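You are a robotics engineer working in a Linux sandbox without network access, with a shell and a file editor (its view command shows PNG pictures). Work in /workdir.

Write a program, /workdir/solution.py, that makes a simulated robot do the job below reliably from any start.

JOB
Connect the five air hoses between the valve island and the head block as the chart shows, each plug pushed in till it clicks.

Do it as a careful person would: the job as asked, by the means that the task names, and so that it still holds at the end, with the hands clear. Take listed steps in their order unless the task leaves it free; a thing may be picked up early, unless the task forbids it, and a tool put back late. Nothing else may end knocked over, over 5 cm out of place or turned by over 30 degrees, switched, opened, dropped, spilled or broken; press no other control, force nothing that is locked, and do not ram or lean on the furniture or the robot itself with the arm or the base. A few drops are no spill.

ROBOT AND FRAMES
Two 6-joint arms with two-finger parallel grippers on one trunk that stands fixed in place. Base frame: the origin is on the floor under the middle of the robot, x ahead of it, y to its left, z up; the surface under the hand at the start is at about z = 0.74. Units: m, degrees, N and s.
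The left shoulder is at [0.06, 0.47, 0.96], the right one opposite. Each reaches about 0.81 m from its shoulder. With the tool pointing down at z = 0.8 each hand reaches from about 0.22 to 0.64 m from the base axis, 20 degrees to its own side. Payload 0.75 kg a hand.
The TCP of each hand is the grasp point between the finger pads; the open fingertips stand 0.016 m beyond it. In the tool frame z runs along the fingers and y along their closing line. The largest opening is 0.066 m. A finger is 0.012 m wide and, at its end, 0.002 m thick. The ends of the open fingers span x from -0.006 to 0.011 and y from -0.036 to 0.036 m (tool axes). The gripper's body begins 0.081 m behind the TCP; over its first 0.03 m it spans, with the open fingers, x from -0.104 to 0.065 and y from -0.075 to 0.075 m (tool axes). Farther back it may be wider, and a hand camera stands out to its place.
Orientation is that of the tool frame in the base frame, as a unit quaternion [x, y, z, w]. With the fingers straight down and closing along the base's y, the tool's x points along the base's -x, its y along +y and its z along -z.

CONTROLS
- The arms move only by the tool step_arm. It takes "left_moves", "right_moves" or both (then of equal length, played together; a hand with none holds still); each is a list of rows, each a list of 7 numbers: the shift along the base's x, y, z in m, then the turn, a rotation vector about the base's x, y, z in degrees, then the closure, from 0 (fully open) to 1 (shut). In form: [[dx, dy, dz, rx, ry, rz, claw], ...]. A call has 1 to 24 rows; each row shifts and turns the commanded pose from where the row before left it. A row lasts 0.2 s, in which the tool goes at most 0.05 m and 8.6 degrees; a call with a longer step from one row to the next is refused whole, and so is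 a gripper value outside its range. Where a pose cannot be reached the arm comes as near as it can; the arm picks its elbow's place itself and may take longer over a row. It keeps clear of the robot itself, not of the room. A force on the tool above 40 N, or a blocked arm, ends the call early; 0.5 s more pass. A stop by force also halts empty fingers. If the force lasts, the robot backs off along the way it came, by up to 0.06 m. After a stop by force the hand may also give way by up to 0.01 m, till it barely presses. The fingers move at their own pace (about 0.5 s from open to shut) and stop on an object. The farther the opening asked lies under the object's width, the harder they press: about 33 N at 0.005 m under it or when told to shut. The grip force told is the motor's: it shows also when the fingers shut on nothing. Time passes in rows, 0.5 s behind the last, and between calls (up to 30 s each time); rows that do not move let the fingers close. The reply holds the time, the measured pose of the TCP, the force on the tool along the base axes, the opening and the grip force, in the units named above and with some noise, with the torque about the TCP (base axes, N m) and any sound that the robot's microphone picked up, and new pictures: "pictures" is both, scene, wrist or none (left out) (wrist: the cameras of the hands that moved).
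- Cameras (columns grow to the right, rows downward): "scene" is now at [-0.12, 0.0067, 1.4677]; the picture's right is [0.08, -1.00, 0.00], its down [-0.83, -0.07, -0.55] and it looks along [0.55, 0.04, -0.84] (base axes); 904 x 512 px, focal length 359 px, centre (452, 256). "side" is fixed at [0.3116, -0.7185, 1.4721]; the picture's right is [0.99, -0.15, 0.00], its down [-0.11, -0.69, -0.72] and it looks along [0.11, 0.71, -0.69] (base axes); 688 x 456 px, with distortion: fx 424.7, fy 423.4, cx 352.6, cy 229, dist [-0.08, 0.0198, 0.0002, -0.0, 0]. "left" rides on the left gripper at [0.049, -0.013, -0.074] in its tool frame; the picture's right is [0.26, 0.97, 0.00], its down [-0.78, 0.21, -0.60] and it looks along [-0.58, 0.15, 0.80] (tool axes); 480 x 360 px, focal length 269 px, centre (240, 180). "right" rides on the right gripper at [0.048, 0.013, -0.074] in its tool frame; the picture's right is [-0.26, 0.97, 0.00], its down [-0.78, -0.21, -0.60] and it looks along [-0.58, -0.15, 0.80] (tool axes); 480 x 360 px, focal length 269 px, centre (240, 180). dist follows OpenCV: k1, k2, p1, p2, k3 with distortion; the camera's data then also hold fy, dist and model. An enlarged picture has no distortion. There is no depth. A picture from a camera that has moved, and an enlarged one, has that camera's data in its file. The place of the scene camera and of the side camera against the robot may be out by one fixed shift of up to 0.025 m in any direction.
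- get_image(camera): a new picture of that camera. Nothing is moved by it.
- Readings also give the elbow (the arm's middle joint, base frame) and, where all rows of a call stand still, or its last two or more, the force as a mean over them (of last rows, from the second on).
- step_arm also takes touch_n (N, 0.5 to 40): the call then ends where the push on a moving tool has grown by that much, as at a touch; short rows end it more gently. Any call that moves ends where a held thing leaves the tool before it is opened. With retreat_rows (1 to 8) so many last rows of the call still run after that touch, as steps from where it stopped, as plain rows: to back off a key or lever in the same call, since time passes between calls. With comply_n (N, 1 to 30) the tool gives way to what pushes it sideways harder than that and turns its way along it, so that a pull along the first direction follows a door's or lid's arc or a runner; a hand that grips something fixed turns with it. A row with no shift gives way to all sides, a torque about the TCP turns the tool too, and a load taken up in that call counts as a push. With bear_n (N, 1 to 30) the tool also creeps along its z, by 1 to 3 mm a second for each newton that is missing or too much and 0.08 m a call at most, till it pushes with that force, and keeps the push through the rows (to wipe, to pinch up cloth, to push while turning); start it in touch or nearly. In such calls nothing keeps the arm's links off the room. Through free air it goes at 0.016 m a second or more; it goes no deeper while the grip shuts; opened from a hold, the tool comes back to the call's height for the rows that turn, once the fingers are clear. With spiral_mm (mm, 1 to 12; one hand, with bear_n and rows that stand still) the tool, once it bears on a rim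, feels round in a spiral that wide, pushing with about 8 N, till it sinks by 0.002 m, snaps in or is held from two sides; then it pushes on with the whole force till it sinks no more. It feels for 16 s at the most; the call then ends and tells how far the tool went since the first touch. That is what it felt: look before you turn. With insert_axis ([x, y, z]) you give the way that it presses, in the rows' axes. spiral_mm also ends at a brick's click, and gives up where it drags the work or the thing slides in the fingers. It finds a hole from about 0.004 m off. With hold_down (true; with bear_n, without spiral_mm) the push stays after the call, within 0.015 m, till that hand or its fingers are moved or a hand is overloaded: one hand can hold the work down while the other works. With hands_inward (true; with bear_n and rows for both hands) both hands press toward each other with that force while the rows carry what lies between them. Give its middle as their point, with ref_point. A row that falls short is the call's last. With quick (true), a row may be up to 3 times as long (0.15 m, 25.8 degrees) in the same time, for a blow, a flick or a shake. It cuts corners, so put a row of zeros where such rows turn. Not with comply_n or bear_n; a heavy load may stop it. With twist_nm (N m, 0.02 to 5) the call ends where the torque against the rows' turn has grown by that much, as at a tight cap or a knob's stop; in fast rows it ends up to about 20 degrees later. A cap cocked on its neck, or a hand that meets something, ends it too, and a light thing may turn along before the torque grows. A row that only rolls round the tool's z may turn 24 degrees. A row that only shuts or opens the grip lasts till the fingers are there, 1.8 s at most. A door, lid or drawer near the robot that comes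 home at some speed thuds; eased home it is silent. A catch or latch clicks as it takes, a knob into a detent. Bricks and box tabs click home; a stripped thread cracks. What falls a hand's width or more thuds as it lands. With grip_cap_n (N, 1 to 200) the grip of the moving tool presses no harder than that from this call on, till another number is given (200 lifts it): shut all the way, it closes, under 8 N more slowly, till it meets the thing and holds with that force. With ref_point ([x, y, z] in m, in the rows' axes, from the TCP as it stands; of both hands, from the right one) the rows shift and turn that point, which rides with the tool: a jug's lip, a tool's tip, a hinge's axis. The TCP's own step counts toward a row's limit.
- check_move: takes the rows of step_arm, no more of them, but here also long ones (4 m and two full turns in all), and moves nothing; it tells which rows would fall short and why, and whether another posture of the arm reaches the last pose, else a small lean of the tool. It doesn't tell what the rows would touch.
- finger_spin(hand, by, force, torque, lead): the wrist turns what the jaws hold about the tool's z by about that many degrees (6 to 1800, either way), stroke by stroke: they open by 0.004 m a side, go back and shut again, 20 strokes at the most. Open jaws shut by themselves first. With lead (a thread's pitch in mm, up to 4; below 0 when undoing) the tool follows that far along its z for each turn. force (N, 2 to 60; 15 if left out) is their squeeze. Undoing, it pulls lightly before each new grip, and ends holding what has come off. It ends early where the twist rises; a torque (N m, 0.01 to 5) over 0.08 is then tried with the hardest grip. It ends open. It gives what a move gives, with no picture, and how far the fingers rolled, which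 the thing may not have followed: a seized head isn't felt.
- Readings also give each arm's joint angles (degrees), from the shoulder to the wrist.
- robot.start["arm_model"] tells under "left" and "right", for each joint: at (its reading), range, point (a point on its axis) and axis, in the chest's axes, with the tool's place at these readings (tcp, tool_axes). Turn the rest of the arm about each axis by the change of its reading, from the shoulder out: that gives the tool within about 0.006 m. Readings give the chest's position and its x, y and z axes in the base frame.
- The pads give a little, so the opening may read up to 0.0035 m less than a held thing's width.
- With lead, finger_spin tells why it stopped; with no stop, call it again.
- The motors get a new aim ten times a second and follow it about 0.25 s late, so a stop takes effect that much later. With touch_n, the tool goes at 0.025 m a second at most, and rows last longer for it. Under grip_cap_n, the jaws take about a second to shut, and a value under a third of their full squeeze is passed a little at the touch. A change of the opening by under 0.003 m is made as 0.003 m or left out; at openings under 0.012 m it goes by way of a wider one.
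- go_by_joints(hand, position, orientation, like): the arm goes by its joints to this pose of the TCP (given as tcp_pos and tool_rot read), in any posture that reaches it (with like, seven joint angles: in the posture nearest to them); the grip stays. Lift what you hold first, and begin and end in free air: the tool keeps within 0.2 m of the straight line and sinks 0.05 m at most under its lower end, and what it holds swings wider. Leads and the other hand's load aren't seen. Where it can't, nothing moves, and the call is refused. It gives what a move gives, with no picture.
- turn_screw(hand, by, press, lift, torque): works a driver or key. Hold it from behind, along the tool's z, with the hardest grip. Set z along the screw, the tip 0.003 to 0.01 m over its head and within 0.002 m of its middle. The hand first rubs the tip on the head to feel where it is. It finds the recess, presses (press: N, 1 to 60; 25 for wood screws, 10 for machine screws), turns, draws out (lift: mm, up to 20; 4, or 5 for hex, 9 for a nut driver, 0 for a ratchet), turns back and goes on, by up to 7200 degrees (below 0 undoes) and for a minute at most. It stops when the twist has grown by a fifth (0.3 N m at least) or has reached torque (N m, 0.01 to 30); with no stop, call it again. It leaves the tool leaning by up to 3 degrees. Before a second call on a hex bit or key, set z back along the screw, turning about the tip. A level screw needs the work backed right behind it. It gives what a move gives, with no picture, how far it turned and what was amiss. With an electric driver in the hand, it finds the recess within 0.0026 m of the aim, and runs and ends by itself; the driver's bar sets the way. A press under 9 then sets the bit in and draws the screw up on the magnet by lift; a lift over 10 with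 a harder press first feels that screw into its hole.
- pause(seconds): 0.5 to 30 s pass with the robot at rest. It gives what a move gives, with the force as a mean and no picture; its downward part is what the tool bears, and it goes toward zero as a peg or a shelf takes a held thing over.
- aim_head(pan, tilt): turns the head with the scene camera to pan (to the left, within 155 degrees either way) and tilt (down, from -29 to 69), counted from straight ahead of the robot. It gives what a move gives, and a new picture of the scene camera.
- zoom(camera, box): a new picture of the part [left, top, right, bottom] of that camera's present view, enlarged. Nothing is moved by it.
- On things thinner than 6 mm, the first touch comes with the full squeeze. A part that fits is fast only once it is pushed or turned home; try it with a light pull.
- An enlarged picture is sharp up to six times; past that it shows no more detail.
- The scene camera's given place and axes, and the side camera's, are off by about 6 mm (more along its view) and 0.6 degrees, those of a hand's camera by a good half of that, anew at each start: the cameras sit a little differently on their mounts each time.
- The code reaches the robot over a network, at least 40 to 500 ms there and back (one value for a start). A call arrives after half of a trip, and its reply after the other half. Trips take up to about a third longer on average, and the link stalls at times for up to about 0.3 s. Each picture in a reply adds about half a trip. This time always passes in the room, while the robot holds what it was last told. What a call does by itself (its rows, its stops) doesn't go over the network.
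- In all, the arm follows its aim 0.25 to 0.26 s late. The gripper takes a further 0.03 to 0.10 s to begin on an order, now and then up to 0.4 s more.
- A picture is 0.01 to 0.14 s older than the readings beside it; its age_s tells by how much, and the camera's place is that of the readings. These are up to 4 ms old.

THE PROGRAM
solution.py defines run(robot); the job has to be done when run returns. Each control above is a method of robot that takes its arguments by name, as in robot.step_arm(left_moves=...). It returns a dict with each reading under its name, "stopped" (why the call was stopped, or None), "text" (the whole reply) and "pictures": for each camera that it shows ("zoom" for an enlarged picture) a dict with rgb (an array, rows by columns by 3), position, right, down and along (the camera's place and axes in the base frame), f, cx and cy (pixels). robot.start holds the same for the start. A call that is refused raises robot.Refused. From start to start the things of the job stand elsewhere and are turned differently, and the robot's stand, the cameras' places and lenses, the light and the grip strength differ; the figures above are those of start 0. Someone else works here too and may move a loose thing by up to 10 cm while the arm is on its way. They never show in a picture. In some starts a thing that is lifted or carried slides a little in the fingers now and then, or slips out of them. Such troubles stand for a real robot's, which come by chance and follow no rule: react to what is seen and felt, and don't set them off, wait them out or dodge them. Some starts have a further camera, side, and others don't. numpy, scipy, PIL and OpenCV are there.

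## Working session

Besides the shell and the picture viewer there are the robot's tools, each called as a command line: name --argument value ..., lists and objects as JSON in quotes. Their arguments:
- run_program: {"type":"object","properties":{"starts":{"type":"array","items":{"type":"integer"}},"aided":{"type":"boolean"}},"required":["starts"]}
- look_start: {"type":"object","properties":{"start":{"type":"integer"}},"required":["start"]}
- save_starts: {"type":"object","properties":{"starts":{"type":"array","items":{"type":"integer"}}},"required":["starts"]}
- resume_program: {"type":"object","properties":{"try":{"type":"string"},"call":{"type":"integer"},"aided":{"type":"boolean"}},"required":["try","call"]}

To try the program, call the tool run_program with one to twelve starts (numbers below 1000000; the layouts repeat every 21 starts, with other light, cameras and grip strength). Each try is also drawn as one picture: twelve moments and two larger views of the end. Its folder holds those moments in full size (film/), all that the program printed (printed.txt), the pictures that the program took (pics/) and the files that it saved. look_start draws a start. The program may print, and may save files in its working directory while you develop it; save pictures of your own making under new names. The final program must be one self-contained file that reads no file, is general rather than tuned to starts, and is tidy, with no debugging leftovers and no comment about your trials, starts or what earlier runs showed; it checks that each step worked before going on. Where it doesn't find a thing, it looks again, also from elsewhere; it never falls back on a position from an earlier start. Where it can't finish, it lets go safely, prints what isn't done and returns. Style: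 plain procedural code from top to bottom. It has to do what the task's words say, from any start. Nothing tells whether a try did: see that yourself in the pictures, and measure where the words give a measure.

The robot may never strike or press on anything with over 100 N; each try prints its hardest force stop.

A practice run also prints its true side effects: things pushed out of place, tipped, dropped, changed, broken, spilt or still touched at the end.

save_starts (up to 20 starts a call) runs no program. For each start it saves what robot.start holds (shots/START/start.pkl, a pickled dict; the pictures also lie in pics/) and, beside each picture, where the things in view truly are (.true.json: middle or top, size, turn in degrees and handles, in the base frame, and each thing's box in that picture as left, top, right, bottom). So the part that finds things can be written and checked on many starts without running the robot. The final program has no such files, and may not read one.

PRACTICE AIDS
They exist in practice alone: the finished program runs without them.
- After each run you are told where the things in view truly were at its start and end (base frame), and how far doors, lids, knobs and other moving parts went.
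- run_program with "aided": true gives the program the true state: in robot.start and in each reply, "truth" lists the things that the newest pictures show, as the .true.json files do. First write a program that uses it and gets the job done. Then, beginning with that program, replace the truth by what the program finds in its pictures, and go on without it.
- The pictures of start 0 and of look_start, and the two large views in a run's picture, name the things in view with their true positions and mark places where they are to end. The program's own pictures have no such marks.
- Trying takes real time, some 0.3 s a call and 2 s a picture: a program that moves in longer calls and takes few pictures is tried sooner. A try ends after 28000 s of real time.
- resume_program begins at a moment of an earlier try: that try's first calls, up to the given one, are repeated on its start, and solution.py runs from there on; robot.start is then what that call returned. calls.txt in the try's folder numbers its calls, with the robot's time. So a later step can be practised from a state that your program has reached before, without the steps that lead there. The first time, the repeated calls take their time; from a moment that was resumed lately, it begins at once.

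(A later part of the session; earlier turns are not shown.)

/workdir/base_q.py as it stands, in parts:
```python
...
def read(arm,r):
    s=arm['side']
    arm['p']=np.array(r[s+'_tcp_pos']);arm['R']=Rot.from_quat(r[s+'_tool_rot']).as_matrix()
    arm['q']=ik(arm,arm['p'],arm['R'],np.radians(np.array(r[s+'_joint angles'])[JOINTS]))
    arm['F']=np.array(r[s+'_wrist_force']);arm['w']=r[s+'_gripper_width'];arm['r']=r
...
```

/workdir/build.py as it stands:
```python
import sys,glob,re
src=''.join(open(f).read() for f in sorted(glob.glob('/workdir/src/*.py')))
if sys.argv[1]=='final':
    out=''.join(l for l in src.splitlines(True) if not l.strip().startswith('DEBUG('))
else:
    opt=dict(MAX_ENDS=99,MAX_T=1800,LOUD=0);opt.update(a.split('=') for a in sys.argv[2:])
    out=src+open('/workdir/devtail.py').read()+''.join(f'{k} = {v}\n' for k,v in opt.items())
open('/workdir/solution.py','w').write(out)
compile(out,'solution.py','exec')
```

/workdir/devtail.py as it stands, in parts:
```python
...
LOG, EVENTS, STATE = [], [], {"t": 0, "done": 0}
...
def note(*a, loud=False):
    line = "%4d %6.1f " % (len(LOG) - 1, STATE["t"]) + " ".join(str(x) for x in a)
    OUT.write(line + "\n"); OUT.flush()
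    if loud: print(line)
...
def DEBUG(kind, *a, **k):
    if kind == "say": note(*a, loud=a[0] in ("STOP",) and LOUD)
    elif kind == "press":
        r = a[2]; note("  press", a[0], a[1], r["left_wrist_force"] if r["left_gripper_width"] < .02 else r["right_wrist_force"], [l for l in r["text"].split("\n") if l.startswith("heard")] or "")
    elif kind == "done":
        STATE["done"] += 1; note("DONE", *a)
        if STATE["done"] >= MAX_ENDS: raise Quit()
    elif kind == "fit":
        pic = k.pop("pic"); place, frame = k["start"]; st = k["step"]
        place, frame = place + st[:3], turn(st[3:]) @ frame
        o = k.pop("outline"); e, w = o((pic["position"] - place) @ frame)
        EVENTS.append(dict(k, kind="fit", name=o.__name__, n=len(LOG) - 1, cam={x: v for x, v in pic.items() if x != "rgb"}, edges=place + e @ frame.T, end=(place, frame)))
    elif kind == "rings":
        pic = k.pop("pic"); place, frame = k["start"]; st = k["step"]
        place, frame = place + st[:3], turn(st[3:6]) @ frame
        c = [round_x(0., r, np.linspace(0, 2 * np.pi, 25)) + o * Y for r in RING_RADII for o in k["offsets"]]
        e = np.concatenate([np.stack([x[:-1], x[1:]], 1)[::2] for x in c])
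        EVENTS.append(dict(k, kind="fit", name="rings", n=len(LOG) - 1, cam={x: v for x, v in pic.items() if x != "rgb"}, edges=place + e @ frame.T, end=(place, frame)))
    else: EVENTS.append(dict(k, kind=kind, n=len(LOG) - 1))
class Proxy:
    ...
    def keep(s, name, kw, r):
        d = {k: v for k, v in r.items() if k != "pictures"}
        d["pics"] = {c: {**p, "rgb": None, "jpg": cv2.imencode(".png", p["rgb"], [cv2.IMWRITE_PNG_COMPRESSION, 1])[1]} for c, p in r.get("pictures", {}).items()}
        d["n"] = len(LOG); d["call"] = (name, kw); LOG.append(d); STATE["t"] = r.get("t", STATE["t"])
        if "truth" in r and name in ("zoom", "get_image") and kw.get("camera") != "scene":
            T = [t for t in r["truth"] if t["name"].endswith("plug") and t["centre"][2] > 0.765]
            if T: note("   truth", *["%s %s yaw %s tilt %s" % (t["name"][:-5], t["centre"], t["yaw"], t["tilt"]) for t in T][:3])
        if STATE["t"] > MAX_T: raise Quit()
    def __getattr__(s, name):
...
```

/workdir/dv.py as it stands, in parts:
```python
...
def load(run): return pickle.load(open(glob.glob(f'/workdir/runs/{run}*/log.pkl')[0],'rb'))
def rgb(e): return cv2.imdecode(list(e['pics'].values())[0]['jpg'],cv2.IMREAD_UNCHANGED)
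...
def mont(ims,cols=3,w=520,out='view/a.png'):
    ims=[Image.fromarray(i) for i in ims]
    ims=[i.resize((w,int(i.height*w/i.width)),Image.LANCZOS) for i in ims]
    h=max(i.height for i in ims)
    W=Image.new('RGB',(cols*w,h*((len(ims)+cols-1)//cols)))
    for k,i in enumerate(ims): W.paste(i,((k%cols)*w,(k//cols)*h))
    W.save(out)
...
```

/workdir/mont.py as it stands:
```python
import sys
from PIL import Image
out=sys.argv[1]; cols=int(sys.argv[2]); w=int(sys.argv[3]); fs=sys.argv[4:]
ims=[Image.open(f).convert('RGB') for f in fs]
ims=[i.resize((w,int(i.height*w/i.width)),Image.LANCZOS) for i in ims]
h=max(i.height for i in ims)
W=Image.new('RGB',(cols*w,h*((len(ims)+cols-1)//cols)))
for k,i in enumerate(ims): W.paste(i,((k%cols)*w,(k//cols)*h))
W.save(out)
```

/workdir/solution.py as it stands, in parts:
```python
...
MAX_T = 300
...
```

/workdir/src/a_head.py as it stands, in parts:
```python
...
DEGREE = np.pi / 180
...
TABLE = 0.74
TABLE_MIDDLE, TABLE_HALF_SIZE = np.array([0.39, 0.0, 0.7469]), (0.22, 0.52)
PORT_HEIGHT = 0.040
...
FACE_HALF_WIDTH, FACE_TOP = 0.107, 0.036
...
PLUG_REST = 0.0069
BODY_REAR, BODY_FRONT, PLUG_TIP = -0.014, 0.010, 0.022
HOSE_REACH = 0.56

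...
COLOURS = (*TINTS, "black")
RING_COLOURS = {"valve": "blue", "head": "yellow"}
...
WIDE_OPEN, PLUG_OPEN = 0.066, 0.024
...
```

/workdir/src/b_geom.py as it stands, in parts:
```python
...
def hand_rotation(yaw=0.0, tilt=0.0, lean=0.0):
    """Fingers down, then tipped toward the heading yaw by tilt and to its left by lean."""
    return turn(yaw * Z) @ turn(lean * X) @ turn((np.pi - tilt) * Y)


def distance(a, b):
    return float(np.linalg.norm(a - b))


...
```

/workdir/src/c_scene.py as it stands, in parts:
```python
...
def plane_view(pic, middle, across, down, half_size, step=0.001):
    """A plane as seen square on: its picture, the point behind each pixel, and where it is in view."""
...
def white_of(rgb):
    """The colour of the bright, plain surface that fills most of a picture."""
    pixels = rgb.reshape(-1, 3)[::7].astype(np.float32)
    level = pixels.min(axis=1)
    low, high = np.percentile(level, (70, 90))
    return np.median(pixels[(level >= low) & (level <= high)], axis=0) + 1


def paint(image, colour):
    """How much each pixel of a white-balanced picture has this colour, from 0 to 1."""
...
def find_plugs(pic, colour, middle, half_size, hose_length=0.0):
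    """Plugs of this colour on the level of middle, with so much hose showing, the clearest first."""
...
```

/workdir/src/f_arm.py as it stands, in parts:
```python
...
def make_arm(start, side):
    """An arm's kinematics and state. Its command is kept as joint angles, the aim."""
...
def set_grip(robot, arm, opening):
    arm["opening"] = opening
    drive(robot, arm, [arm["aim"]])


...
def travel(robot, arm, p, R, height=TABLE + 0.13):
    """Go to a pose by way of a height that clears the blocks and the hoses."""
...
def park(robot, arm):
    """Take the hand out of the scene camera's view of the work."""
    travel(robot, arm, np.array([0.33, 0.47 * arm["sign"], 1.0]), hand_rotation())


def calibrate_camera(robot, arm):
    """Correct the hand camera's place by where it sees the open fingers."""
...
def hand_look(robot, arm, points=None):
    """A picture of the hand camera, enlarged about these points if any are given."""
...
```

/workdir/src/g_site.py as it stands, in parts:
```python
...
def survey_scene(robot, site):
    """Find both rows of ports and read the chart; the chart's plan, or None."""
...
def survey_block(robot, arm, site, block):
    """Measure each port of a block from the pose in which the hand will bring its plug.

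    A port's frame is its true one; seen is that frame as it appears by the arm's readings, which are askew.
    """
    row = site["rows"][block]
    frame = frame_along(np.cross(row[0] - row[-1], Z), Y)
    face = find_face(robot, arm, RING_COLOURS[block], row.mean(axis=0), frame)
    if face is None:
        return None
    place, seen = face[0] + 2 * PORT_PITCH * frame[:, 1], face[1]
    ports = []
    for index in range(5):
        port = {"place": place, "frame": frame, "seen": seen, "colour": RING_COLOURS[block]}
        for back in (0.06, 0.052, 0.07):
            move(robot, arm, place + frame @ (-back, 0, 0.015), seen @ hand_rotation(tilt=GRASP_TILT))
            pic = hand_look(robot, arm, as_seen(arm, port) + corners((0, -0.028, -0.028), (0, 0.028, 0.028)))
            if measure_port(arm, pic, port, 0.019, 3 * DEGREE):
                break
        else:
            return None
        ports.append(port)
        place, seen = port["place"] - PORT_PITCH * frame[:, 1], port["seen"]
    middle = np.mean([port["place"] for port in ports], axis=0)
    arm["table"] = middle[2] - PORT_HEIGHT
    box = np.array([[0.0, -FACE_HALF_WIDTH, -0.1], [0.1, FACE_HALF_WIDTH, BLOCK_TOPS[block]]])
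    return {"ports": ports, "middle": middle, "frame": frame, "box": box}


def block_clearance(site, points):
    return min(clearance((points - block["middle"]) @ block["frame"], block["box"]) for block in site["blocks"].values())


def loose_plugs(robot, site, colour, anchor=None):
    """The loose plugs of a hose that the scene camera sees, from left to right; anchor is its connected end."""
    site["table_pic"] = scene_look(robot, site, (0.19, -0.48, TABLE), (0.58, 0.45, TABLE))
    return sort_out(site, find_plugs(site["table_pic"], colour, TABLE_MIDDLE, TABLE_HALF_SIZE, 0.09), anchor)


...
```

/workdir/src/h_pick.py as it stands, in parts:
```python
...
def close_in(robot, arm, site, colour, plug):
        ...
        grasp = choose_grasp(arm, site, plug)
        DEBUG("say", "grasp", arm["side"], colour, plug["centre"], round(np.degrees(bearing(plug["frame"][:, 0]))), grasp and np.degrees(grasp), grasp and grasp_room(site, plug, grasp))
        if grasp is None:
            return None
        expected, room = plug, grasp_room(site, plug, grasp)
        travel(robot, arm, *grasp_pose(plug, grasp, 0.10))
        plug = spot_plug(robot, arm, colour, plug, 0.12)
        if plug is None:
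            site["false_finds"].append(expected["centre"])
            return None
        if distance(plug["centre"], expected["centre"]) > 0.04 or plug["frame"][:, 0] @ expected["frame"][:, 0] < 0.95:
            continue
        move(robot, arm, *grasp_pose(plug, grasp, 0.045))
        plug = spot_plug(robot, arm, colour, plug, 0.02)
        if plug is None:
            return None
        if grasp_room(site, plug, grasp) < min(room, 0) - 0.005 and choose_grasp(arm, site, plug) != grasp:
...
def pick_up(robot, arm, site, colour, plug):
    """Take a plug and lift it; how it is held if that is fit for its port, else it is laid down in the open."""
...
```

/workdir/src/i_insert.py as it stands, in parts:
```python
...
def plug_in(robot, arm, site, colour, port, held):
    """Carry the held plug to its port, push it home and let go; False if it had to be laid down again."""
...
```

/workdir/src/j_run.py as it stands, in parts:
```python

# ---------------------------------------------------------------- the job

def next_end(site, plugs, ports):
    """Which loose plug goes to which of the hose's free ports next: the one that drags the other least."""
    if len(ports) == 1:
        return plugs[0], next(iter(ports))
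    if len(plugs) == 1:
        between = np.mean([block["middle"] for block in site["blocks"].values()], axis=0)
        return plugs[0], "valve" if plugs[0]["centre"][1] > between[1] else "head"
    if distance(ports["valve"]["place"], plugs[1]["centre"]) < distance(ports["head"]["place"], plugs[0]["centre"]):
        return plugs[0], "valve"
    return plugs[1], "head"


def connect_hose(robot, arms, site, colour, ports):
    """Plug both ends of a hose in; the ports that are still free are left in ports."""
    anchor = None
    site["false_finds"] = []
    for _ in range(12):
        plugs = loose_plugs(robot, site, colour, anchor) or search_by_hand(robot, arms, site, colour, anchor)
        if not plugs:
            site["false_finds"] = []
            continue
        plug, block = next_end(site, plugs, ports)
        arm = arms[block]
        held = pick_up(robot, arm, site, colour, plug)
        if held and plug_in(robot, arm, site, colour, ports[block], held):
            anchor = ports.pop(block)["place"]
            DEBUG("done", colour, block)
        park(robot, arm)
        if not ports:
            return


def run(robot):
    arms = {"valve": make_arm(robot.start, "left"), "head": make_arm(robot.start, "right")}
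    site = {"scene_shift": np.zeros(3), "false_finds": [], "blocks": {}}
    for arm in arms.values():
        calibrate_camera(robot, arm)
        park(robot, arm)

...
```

View /workdir/view/a.png

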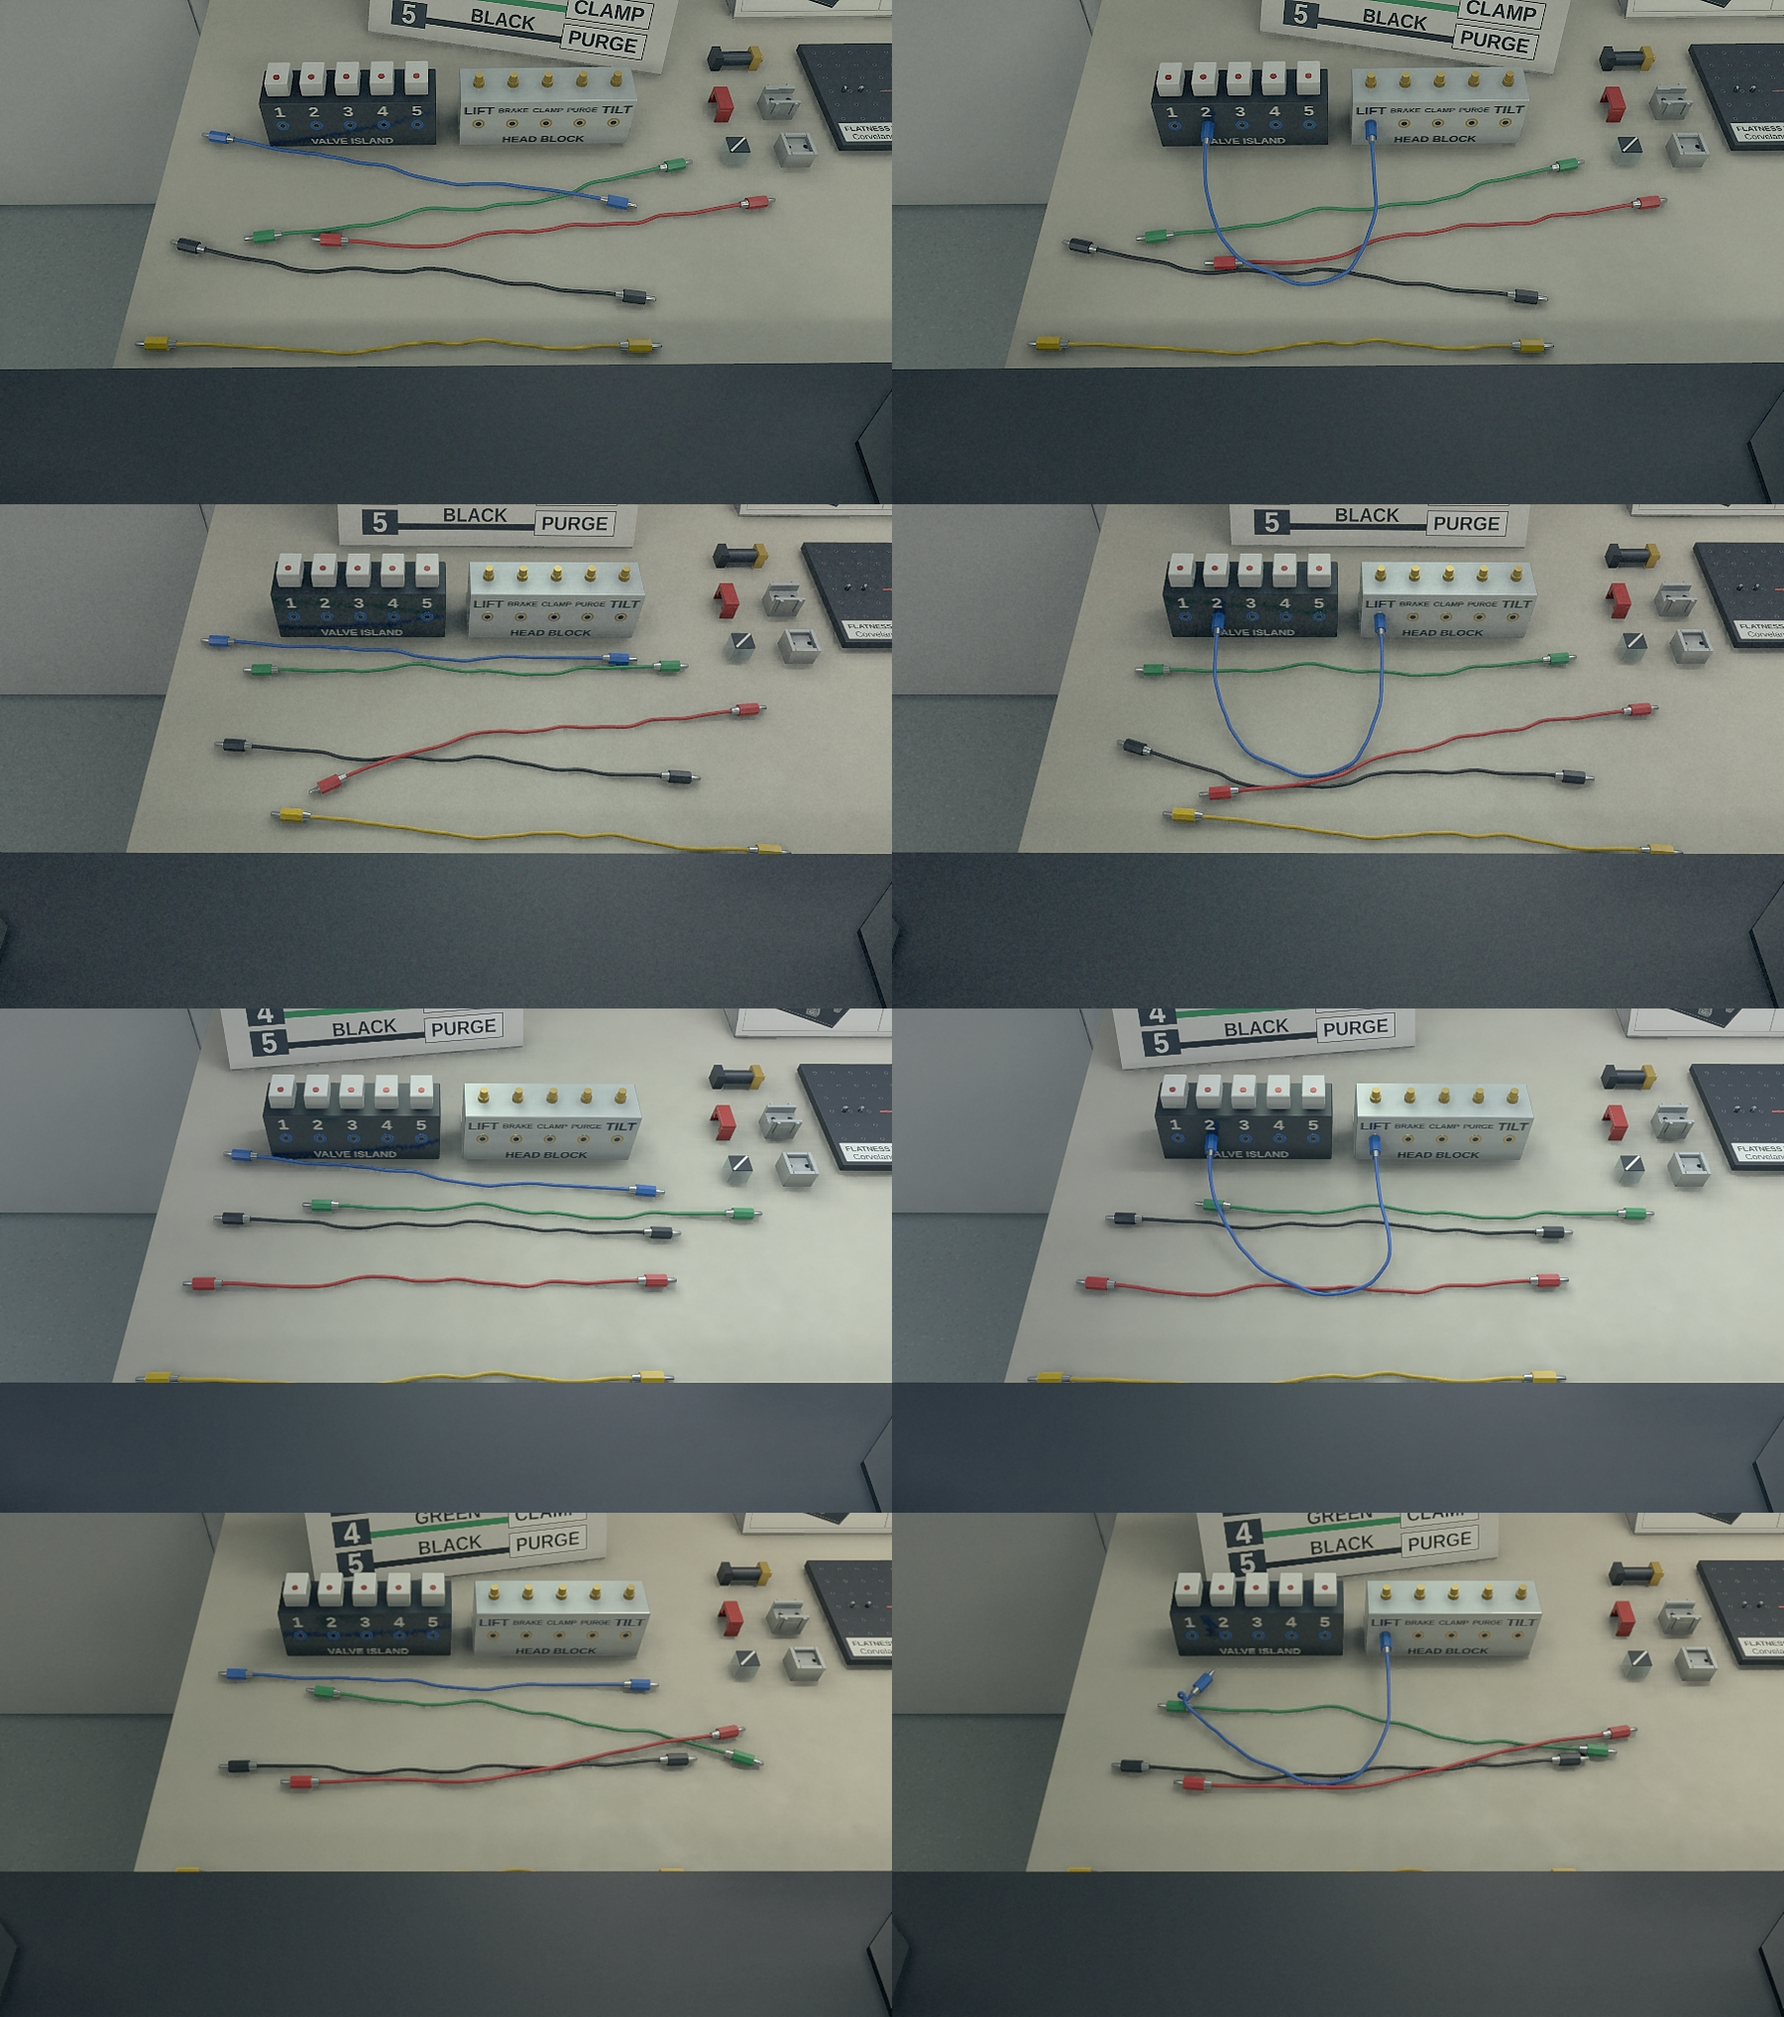

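```bash
cd /workdir; grep -h -E "DONE|grasp|lay down" runs/012_start0/trace.txt runs/012_start33/trace.txt runs/012_start34/trace.txt | cut -c1-150; python3 - <<'E'
from dv import *
ims=[]
for run,ns in (('012_start0',(40,78)),('012_start33',(61,99,125)),('012_start34',(67,105)),('012_start35',(98,))):
    L,E=load(run)
    for n in ns:
        im=rgb(L[n]); ims.append((255*(im/255.)**.7).astype('uint8'))
mont(ims,3,600)
E
python3 mont.py view/b.png 2 800 runs/012_start0/film/11*.png runs/012_start33/film/11*.png runs/012_start34/film/11*.png runs/012_start34/film/10*.png
```

```text
  41   71.1 grasp right blue [ 0.43  -0.237  0.747] -108 [ 0. 22.  0.] 0.003890802243529737
  75  130.6 DONE blue head
  79  139.7 grasp left blue [0.546 0.276 0.747] 48 [-20.  22.  -6.] 0.0023564579765229417
  84  147.4 grasp left blue [0.554 0.267 0.748] 52 [-20.  22. -12.] -0.0009008195128340922
 121  208.2 DONE blue valve
 125  216.4 grasp left green [0.38  0.192 0.747] 96 [ 0. 22.  0.] 0.06203997759824291
 160  276.6 DONE green valve
  41   60.4 grasp right blue [ 0.487 -0.235  0.747] -90 [20. 22. 12.] 0.004795944976551093
  53   76.9  lay down [ 0.436 -0.226  0.793]
  62   93.5 grasp right blue [ 0.429 -0.235  0.747] -84 [ 0. 22.  0.] 0.02167261288574898
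  96  144.4 DONE blue head
 100  152.7 grasp left blue [0.53  0.267 0.747] 66 [ 0.  0. -6.] 0.006245720090661048
 105  159.9 grasp left blue [0.53  0.258 0.744] 70 [  0.   0. -18.] 0.0053610594779804795
 117  176.9  lay down [0.426 0.232 0.791]
 126  193.1 grasp left blue [0.429 0.244 0.747] 48 [ 0. 22.  0.] 0.03905240933454869
 160  241.0 DONE blue valve
 164  248.3 grasp left green [0.469 0.224 0.747] 90 [-10.  22.  -6.] 0.0007457254547597082
 198  298.6 DONE green valve
  41   56.8 grasp right blue [ 0.475 -0.275  0.747] -90 [ 0. 22. 12.] -0.0002557872154313502
  46   64.3 grasp right blue [ 0.466 -0.279  0.739] -98 [10. 22. 12.] 0.00046895377414842097
  59   80.3  lay down [ 0.402 -0.324  0.784]
  68   96.3 grasp right blue [ 0.409 -0.327  0.747] -78 [ 0. 22.  0.] 0.057816476187948856
 102  142.9 DONE blue head
 106  150.4 grasp left blue [0.505 0.175 0.747] 72 [-20.  22. -12.] -0.002879392931626821
 140  196.1 DONE blue valve
 144  202.9 grasp right green [ 0.441 -0.389  0.747] -90 [ 0. 22.  0.] 0.044702096472030176
 179  251.1 DONE green head
```

View /workdir/view/a.png

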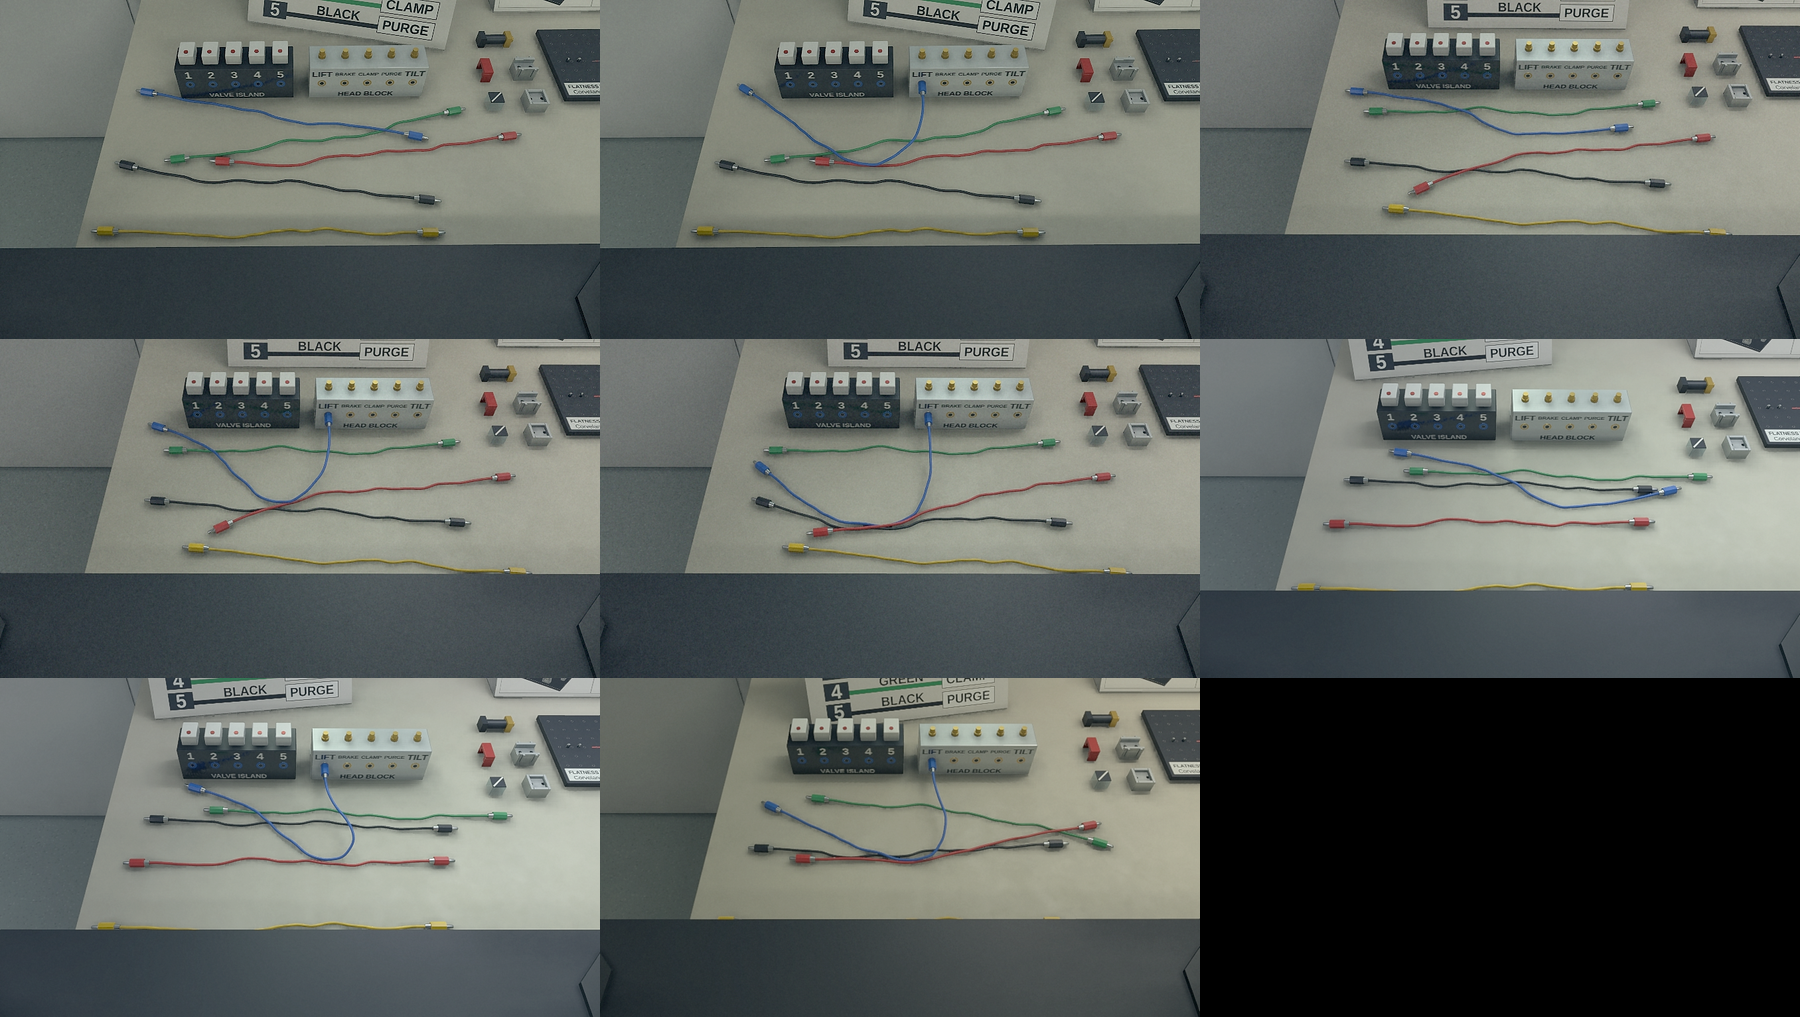

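View /workdir/view/b.png

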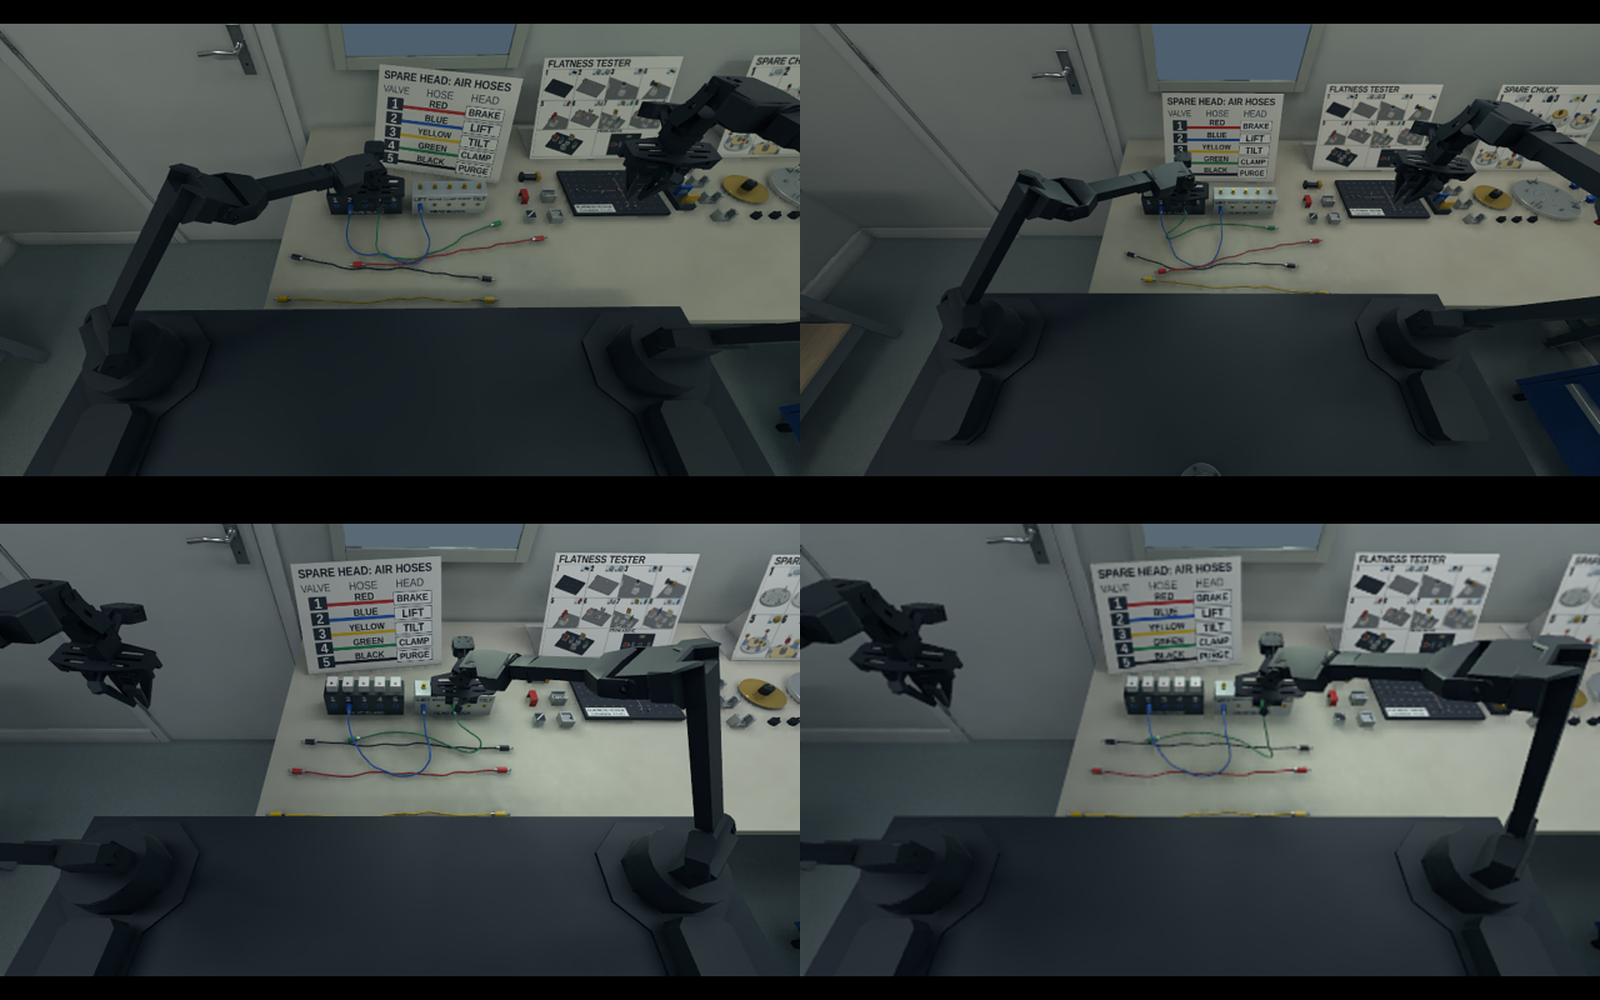

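```bash
cd /workdir; cp -r src src_012; python3 - <<'E'
import re
p='src/g_site.py'; s=open(p).read()
i=s.index('def loose_plugs'); 
s=s[:i]+'''def hose_arc(site, colour, block):
    """The way that a connected hose takes from its port at this block to the middle of its bow."""
    ports = site["hoses"][colour]
    start = ports[block]["place"] - 0.024 * ports[block]["frame"][:, 0]
    across = np.mean([port["place"] for port in ports.values()], axis=0) - ports[block]["place"]
    depth = np.sqrt(max(2 * (HOSE_LENGTH / np.pi) ** 2 - across @ across, 0.005))
    angles = np.linspace(0, np.pi / 2, 25)[:, None]
    points = start + (1 - np.cos(angles)) * across - depth * np.sin(angles) * ports[block]["frame"][:, 0]
    return points - (PORT_HEIGHT - 0.003) * np.sin(angles) ** 4 * Z


def free_blocks(site, colour):
    return [block for block, port in site["hoses"][colour].items() if not port["connected"]]


def look_at_table(robot, site):
    """The loose ends that the scene camera sees."""
    site["table_pic"] = scene_look(robot, site, (0.19, -0.48, TABLE), (0.58, 0.45, TABLE))
    return [end for colour in COLOURS if free_blocks(site, colour)
            for end in sort_out(site, colour, find_plugs(site["table_pic"], colour, TABLE_MIDDLE, TABLE_HALF_SIZE, 0.09))]


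def sort_out(site, colour, plugs):
    """Of some finds, the one or two that can be the loose ends of this hose, each with the block that it goes to."""
    plugs = [{**plug, "colour": colour} for plug in plugs if block_clearance(site, plug["centre"][None]) > 0
             and all(distance(plug["centre"], place) > 0.02 for other, place in site["false_finds"] if other == colour)]
    ports, free = site["hoses"][colour], free_blocks(site, colour)
    if len(free) == 1:
        anchor = next(port["place"] for port in ports.values() if port["connected"])
        return [{**plug, "block": free[0]} for plug in plugs if distance(plug["centre"], anchor) < HOSE_REACH][:1]
    sets = [[plug] for plug in plugs]
    sets += [pair for pair in itertools.combinations(plugs, 2) if distance(pair[0]["centre"], pair[1]["centre"]) < HOSE_REACH]
    best = sorted(max(sets, key=lambda ends: sum(plug["score"] - 0.4 for plug in ends), default=[]), key=lambda plug: -plug["centre"][1])
    if len(best) == 1:
        return [{**best[0], "block": min(free, key=lambda block: distance(site["blocks"][block]["middle"], best[0]["centre"]))}]
    return [{**plug, "block": block} for plug, block in zip(best, ("valve", "head"))]


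def search_by_hand(robot, arms, site):
    """Look for a loose end with the hand cameras, first under the base plate's edge, which the scene camera can't see."""
    for x, y, tilt in ((0.28, 0.2, -22), (0.28, 0.36, -22), (0.28, 0.06, -22), (0.42, 0.33, -10), (0.42, 0.12, -10)):
        for block, arm in arms.items():
            wanted = [colour for colour in COLOURS if block in free_blocks(site, colour)]
            if not wanted:
                continue
            station = np.array([x, y * arm["sign"], TABLE + 0.17])
            set_grip(robot, arm, WIDE_OPEN)
            travel(robot, arm, station, hand_rotation(tilt=tilt * DEGREE))
            pic, middle = hand_look(robot, arm), np.r_[station[:2], arm["table"] + PLUG_REST]
            ends = [end for colour in wanted for end in sort_out(site, colour, find_plugs(pic, colour, middle, (0.14, 0.2), 0.04))]
            park(robot, arm)
            if ends:
                return ends
    return []


def other_hoses(pic, colour, middle, across, down, half_size, step):
    """Where a plane shows hoses and plugs of other colours, and the point behind each pixel."""
    image, points, _ = plane_view(pic, middle, across, down, half_size, step)
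    balanced = image / white_of(pic["rgb"])
    return np.max([paint(balanced, other) for other in COLOURS if other != colour], axis=0).astype(np.float32), points


def free_spot(site, colour, near):
    """A place on the table near this one that is clear of the blocks, the base plate and the other hoses."""
    clutter, points = other_hoses(site["table_pic"], colour, TABLE_MIDDLE, X, Y, TABLE_HALF_SIZE, 0.002)
    valve, head = (site["blocks"][block]["middle"] for block in RING_COLOURS)
    allowed = (points[..., 0] > 0.30) & (points[..., 0] < min(valve[0], head[0]) - 0.08)
    allowed &= (points[..., 1] < valve[1] + 0.14) & (points[..., 1] > head[1] - 0.18)
    cost = 1.5 * cv2.GaussianBlur(clutter, (0, 0), 6) + np.linalg.norm(points[..., :2] - near[:2], axis=-1) + ~allowed
    return points[np.unravel_index(cost.argmin(), cost.shape)]
'''
open(p,'w').write(s)
p='src/a_head.py'; s=open(p).read()
s=s.replace("HOSE_REACH = 0.56","HOSE_LENGTH, HOSE_REACH = 0.47, 0.56")
open(p,'w').write(s)
p='src/h_pick.py'; s=open(p).read()
s=s.replace('site["false_finds"].append(expected["centre"])','site["false_finds"].append((colour, expected["centre"]))')
open(p,'w').write(s)
open('src/j_run.py','w').write('''

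# ---------------------------------------------------------------- the job

def end_cost(site, end, ends):
    """How bad it is to connect this end next. Above all its hose shall not come to lie over a loose plug."""
    port, arc = site["hoses"][end["colour"]][end["block"]], hose_arc(site, end["colour"], end["block"])
    cost = 2.0 * port["tries"] + len(free_blocks(site, end["colour"])) - 2 * end["centre"][0]
    for other in ends:
        if other["colour"] != end["colour"]:
            gap = np.linalg.norm(arc[:, :2] - other["centre"][:2], axis=1).min()
            cost += 10 * np.clip((0.055 - gap) / 0.03, 0, 1)
        elif other is not end:
            cost += 5 * max(distance(port["place"], other["centre"]) - 0.35, 0)
    crowd, _ = other_hoses(site["table_pic"], end["colour"], end["centre"], *end["frame"].T[:2], (0.012, 0.018), 0.001)
    return cost + 3 * min(crowd.mean() / 0.1, 1)


def connect_hoses(robot, arms, site):
    for _ in range(40):
        if not any(free_blocks(site, colour) for colour in COLOURS):
            return
        ends = look_at_table(robot, site) or search_by_hand(robot, arms, site)
        DEBUG("say", "ends", *["%s/%s %.3f,%.3f s%.2f c%.1f |" % (end["colour"], end["block"][0], *end["centre"][:2], end["score"], end_cost(site, end, ends)) for end in ends])
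        if not ends:
            site["false_finds"] = []
            continue
        end = min(ends, key=lambda end: end_cost(site, end, ends))
        arm, port = arms[end["block"]], site["hoses"][end["colour"]][end["block"]]
        held = pick_up(robot, arm, site, end["colour"], end)
        port["connected"] = bool(held) and plug_in(robot, arm, site, end["colour"], port, held)
        port["tries"] += 1
        DEBUG("done" if port["connected"] else "say", end["colour"], end["block"], port["tries"])
        park(robot, arm)


def run(robot):
    arms = {"valve": make_arm(robot.start, "left"), "head": make_arm(robot.start, "right")}
    site = {"scene_shift": np.zeros(3), "false_finds": [], "blocks": {}}
    for arm in arms.values():
        calibrate_camera(robot, arm)
        park(robot, arm)

    plan = survey_scene(robot, site)
    DEBUG("say", plan)
    if plan is None:
        print("Not done: the chart and the ports could not be read; no hose is connected.")
        return
    for block, arm in arms.items():
        site["blocks"][block] = survey_block(robot, arm, site, block)
        park(robot, arm)
        if site["blocks"][block] is None:
            print(f"Not done: the ports of the {block} block could not be measured; no hose is connected.")
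            return
    site["scene_shift"] = np.mean([site["blocks"][block]["middle"] - row.mean(axis=0) for block, row in site["rows"].items()], axis=0) * (1, 1, 0)
    site["hoses"] = {colour: {block: site["blocks"][block]["ports"][index] for block, index in plan[colour].items()} for colour in COLOURS}
    DEBUG("site", site=site)

    connect_hoses(robot, arms, site)
    DEBUG("say", "final", len(look_at_table(robot, site)))
    undone = [f"the {colour} hose at the {block} block" for colour in COLOURS for block in free_blocks(site, colour)]
    print("Not connected: " + ", ".join(undone) + "." if undone else "All five hoses are connected.")
''')
p='src/g_site.py'; s=open(p).read()
s=s.replace('''port = {"place": place, "frame": frame, "seen": seen, "colour": RING_COLOURS[block]}''','''port = {"place": place, "frame": frame, "seen": seen, "colour": RING_COLOURS[block], "connected": False, "tries": 0}''')
open(p,'w').write(s)
p='devtail.py'; s=open(p).read()
s=s.replace('''        if STATE["t"] > MAX_T''','''        H = [l for l in r.get("text", "").split("\\n") if l.startswith("heard") and l != "heard: snap"]
        if H: note("HEARD", *H)
        if STATE["t"] > MAX_T''')
s=s.replace('''    else: EVENTS.append(dict(k, kind=kind, n=len(LOG) - 1))''','''    elif kind == "site": EVENTS.append(dict(site=pickle.loads(pickle.dumps({**k["site"], "table_pic": None})), kind=kind, n=len(LOG) - 1))
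    else: EVENTS.append(dict(k, kind=kind, n=len(LOG) - 1))''')
open(p,'w').write(s)
E
cat > t6.py <<'E'
from dv import *
import time
L,E=load('012_start35')
# offline check of the planner with a made-up site
def mk(y):
    return {"place":np.array([.53,y,.78]),"frame":np.eye(3),"connected":False,"tries":0}
V=[mk(.176-.042*i) for i in range(5)];H=[mk(-.068-.042*i) for i in range(5)]
box=np.array([[0.0, -FACE_HALF_WIDTH, -0.1], [0.1, FACE_HALF_WIDTH, .06]])
site={"false_finds":[],"blocks":{"valve":dict(middle=V[2]["place"],frame=np.eye(3),box=box),"head":dict(middle=H[2]["place"],frame=np.eye(3),box=box)},
 "hoses":{c:{"valve":V[a],"head":H[b]} for c,a,b in (("red",0,1),("blue",1,0),("yellow",2,4),("green",3,2),("black",4,3))}}
e=L[39];pic={**e['pics']['zoom'],'rgb':rgb(e)}
scene_look=lambda *a:pic
import dv; dv.scene_look=scene_look
t=time.time();ends=look_at_table(None,site);print(time.time()-t)
for end in ends: print(end['colour'],end['block'],end['centre'],round(end['score'],2),end_cost(site,end,ends))
print(hose_arc(site,'blue','valve')[::4])
E
OMP_NUM_THREADS=1 python3 t6.py; python3 build.py dev MAX_T=1100
```

```text
4.942070245742798
red valve [0.333 0.151 0.747] 1.0 11.502401830567853
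red head [ 0.404 -0.358  0.747] 0.99 1.580148324645573
blue valve [0.494 0.25  0.747] 1.0 13.160431664247886
blue head [ 0.476 -0.264  0.747] 1.0 2.3369675370708443
green valve [0.465 0.136 0.747] 1.0 3.497256656502154
black valve [0.351 0.226 0.747] 0.97 1.298
black head [ 0.359 -0.29   0.747] 0.73 1.8207584516501518
[[0.506 0.134 0.78 ]
 [0.458 0.131 0.78 ]
 [0.413 0.12  0.778]
 [0.375 0.104 0.771]
 [0.345 0.083 0.759]
 [0.326 0.059 0.748]
 [0.32  0.033 0.743]]
```

```bash
cd /workdir; sed -i 's/ - 2 \* end\["centre"\]\[0\]/ - 6 * end["centre"][0]/' src/j_run.py; python3 build.py dev MAX_T=1100
```

```text
(no output)
```

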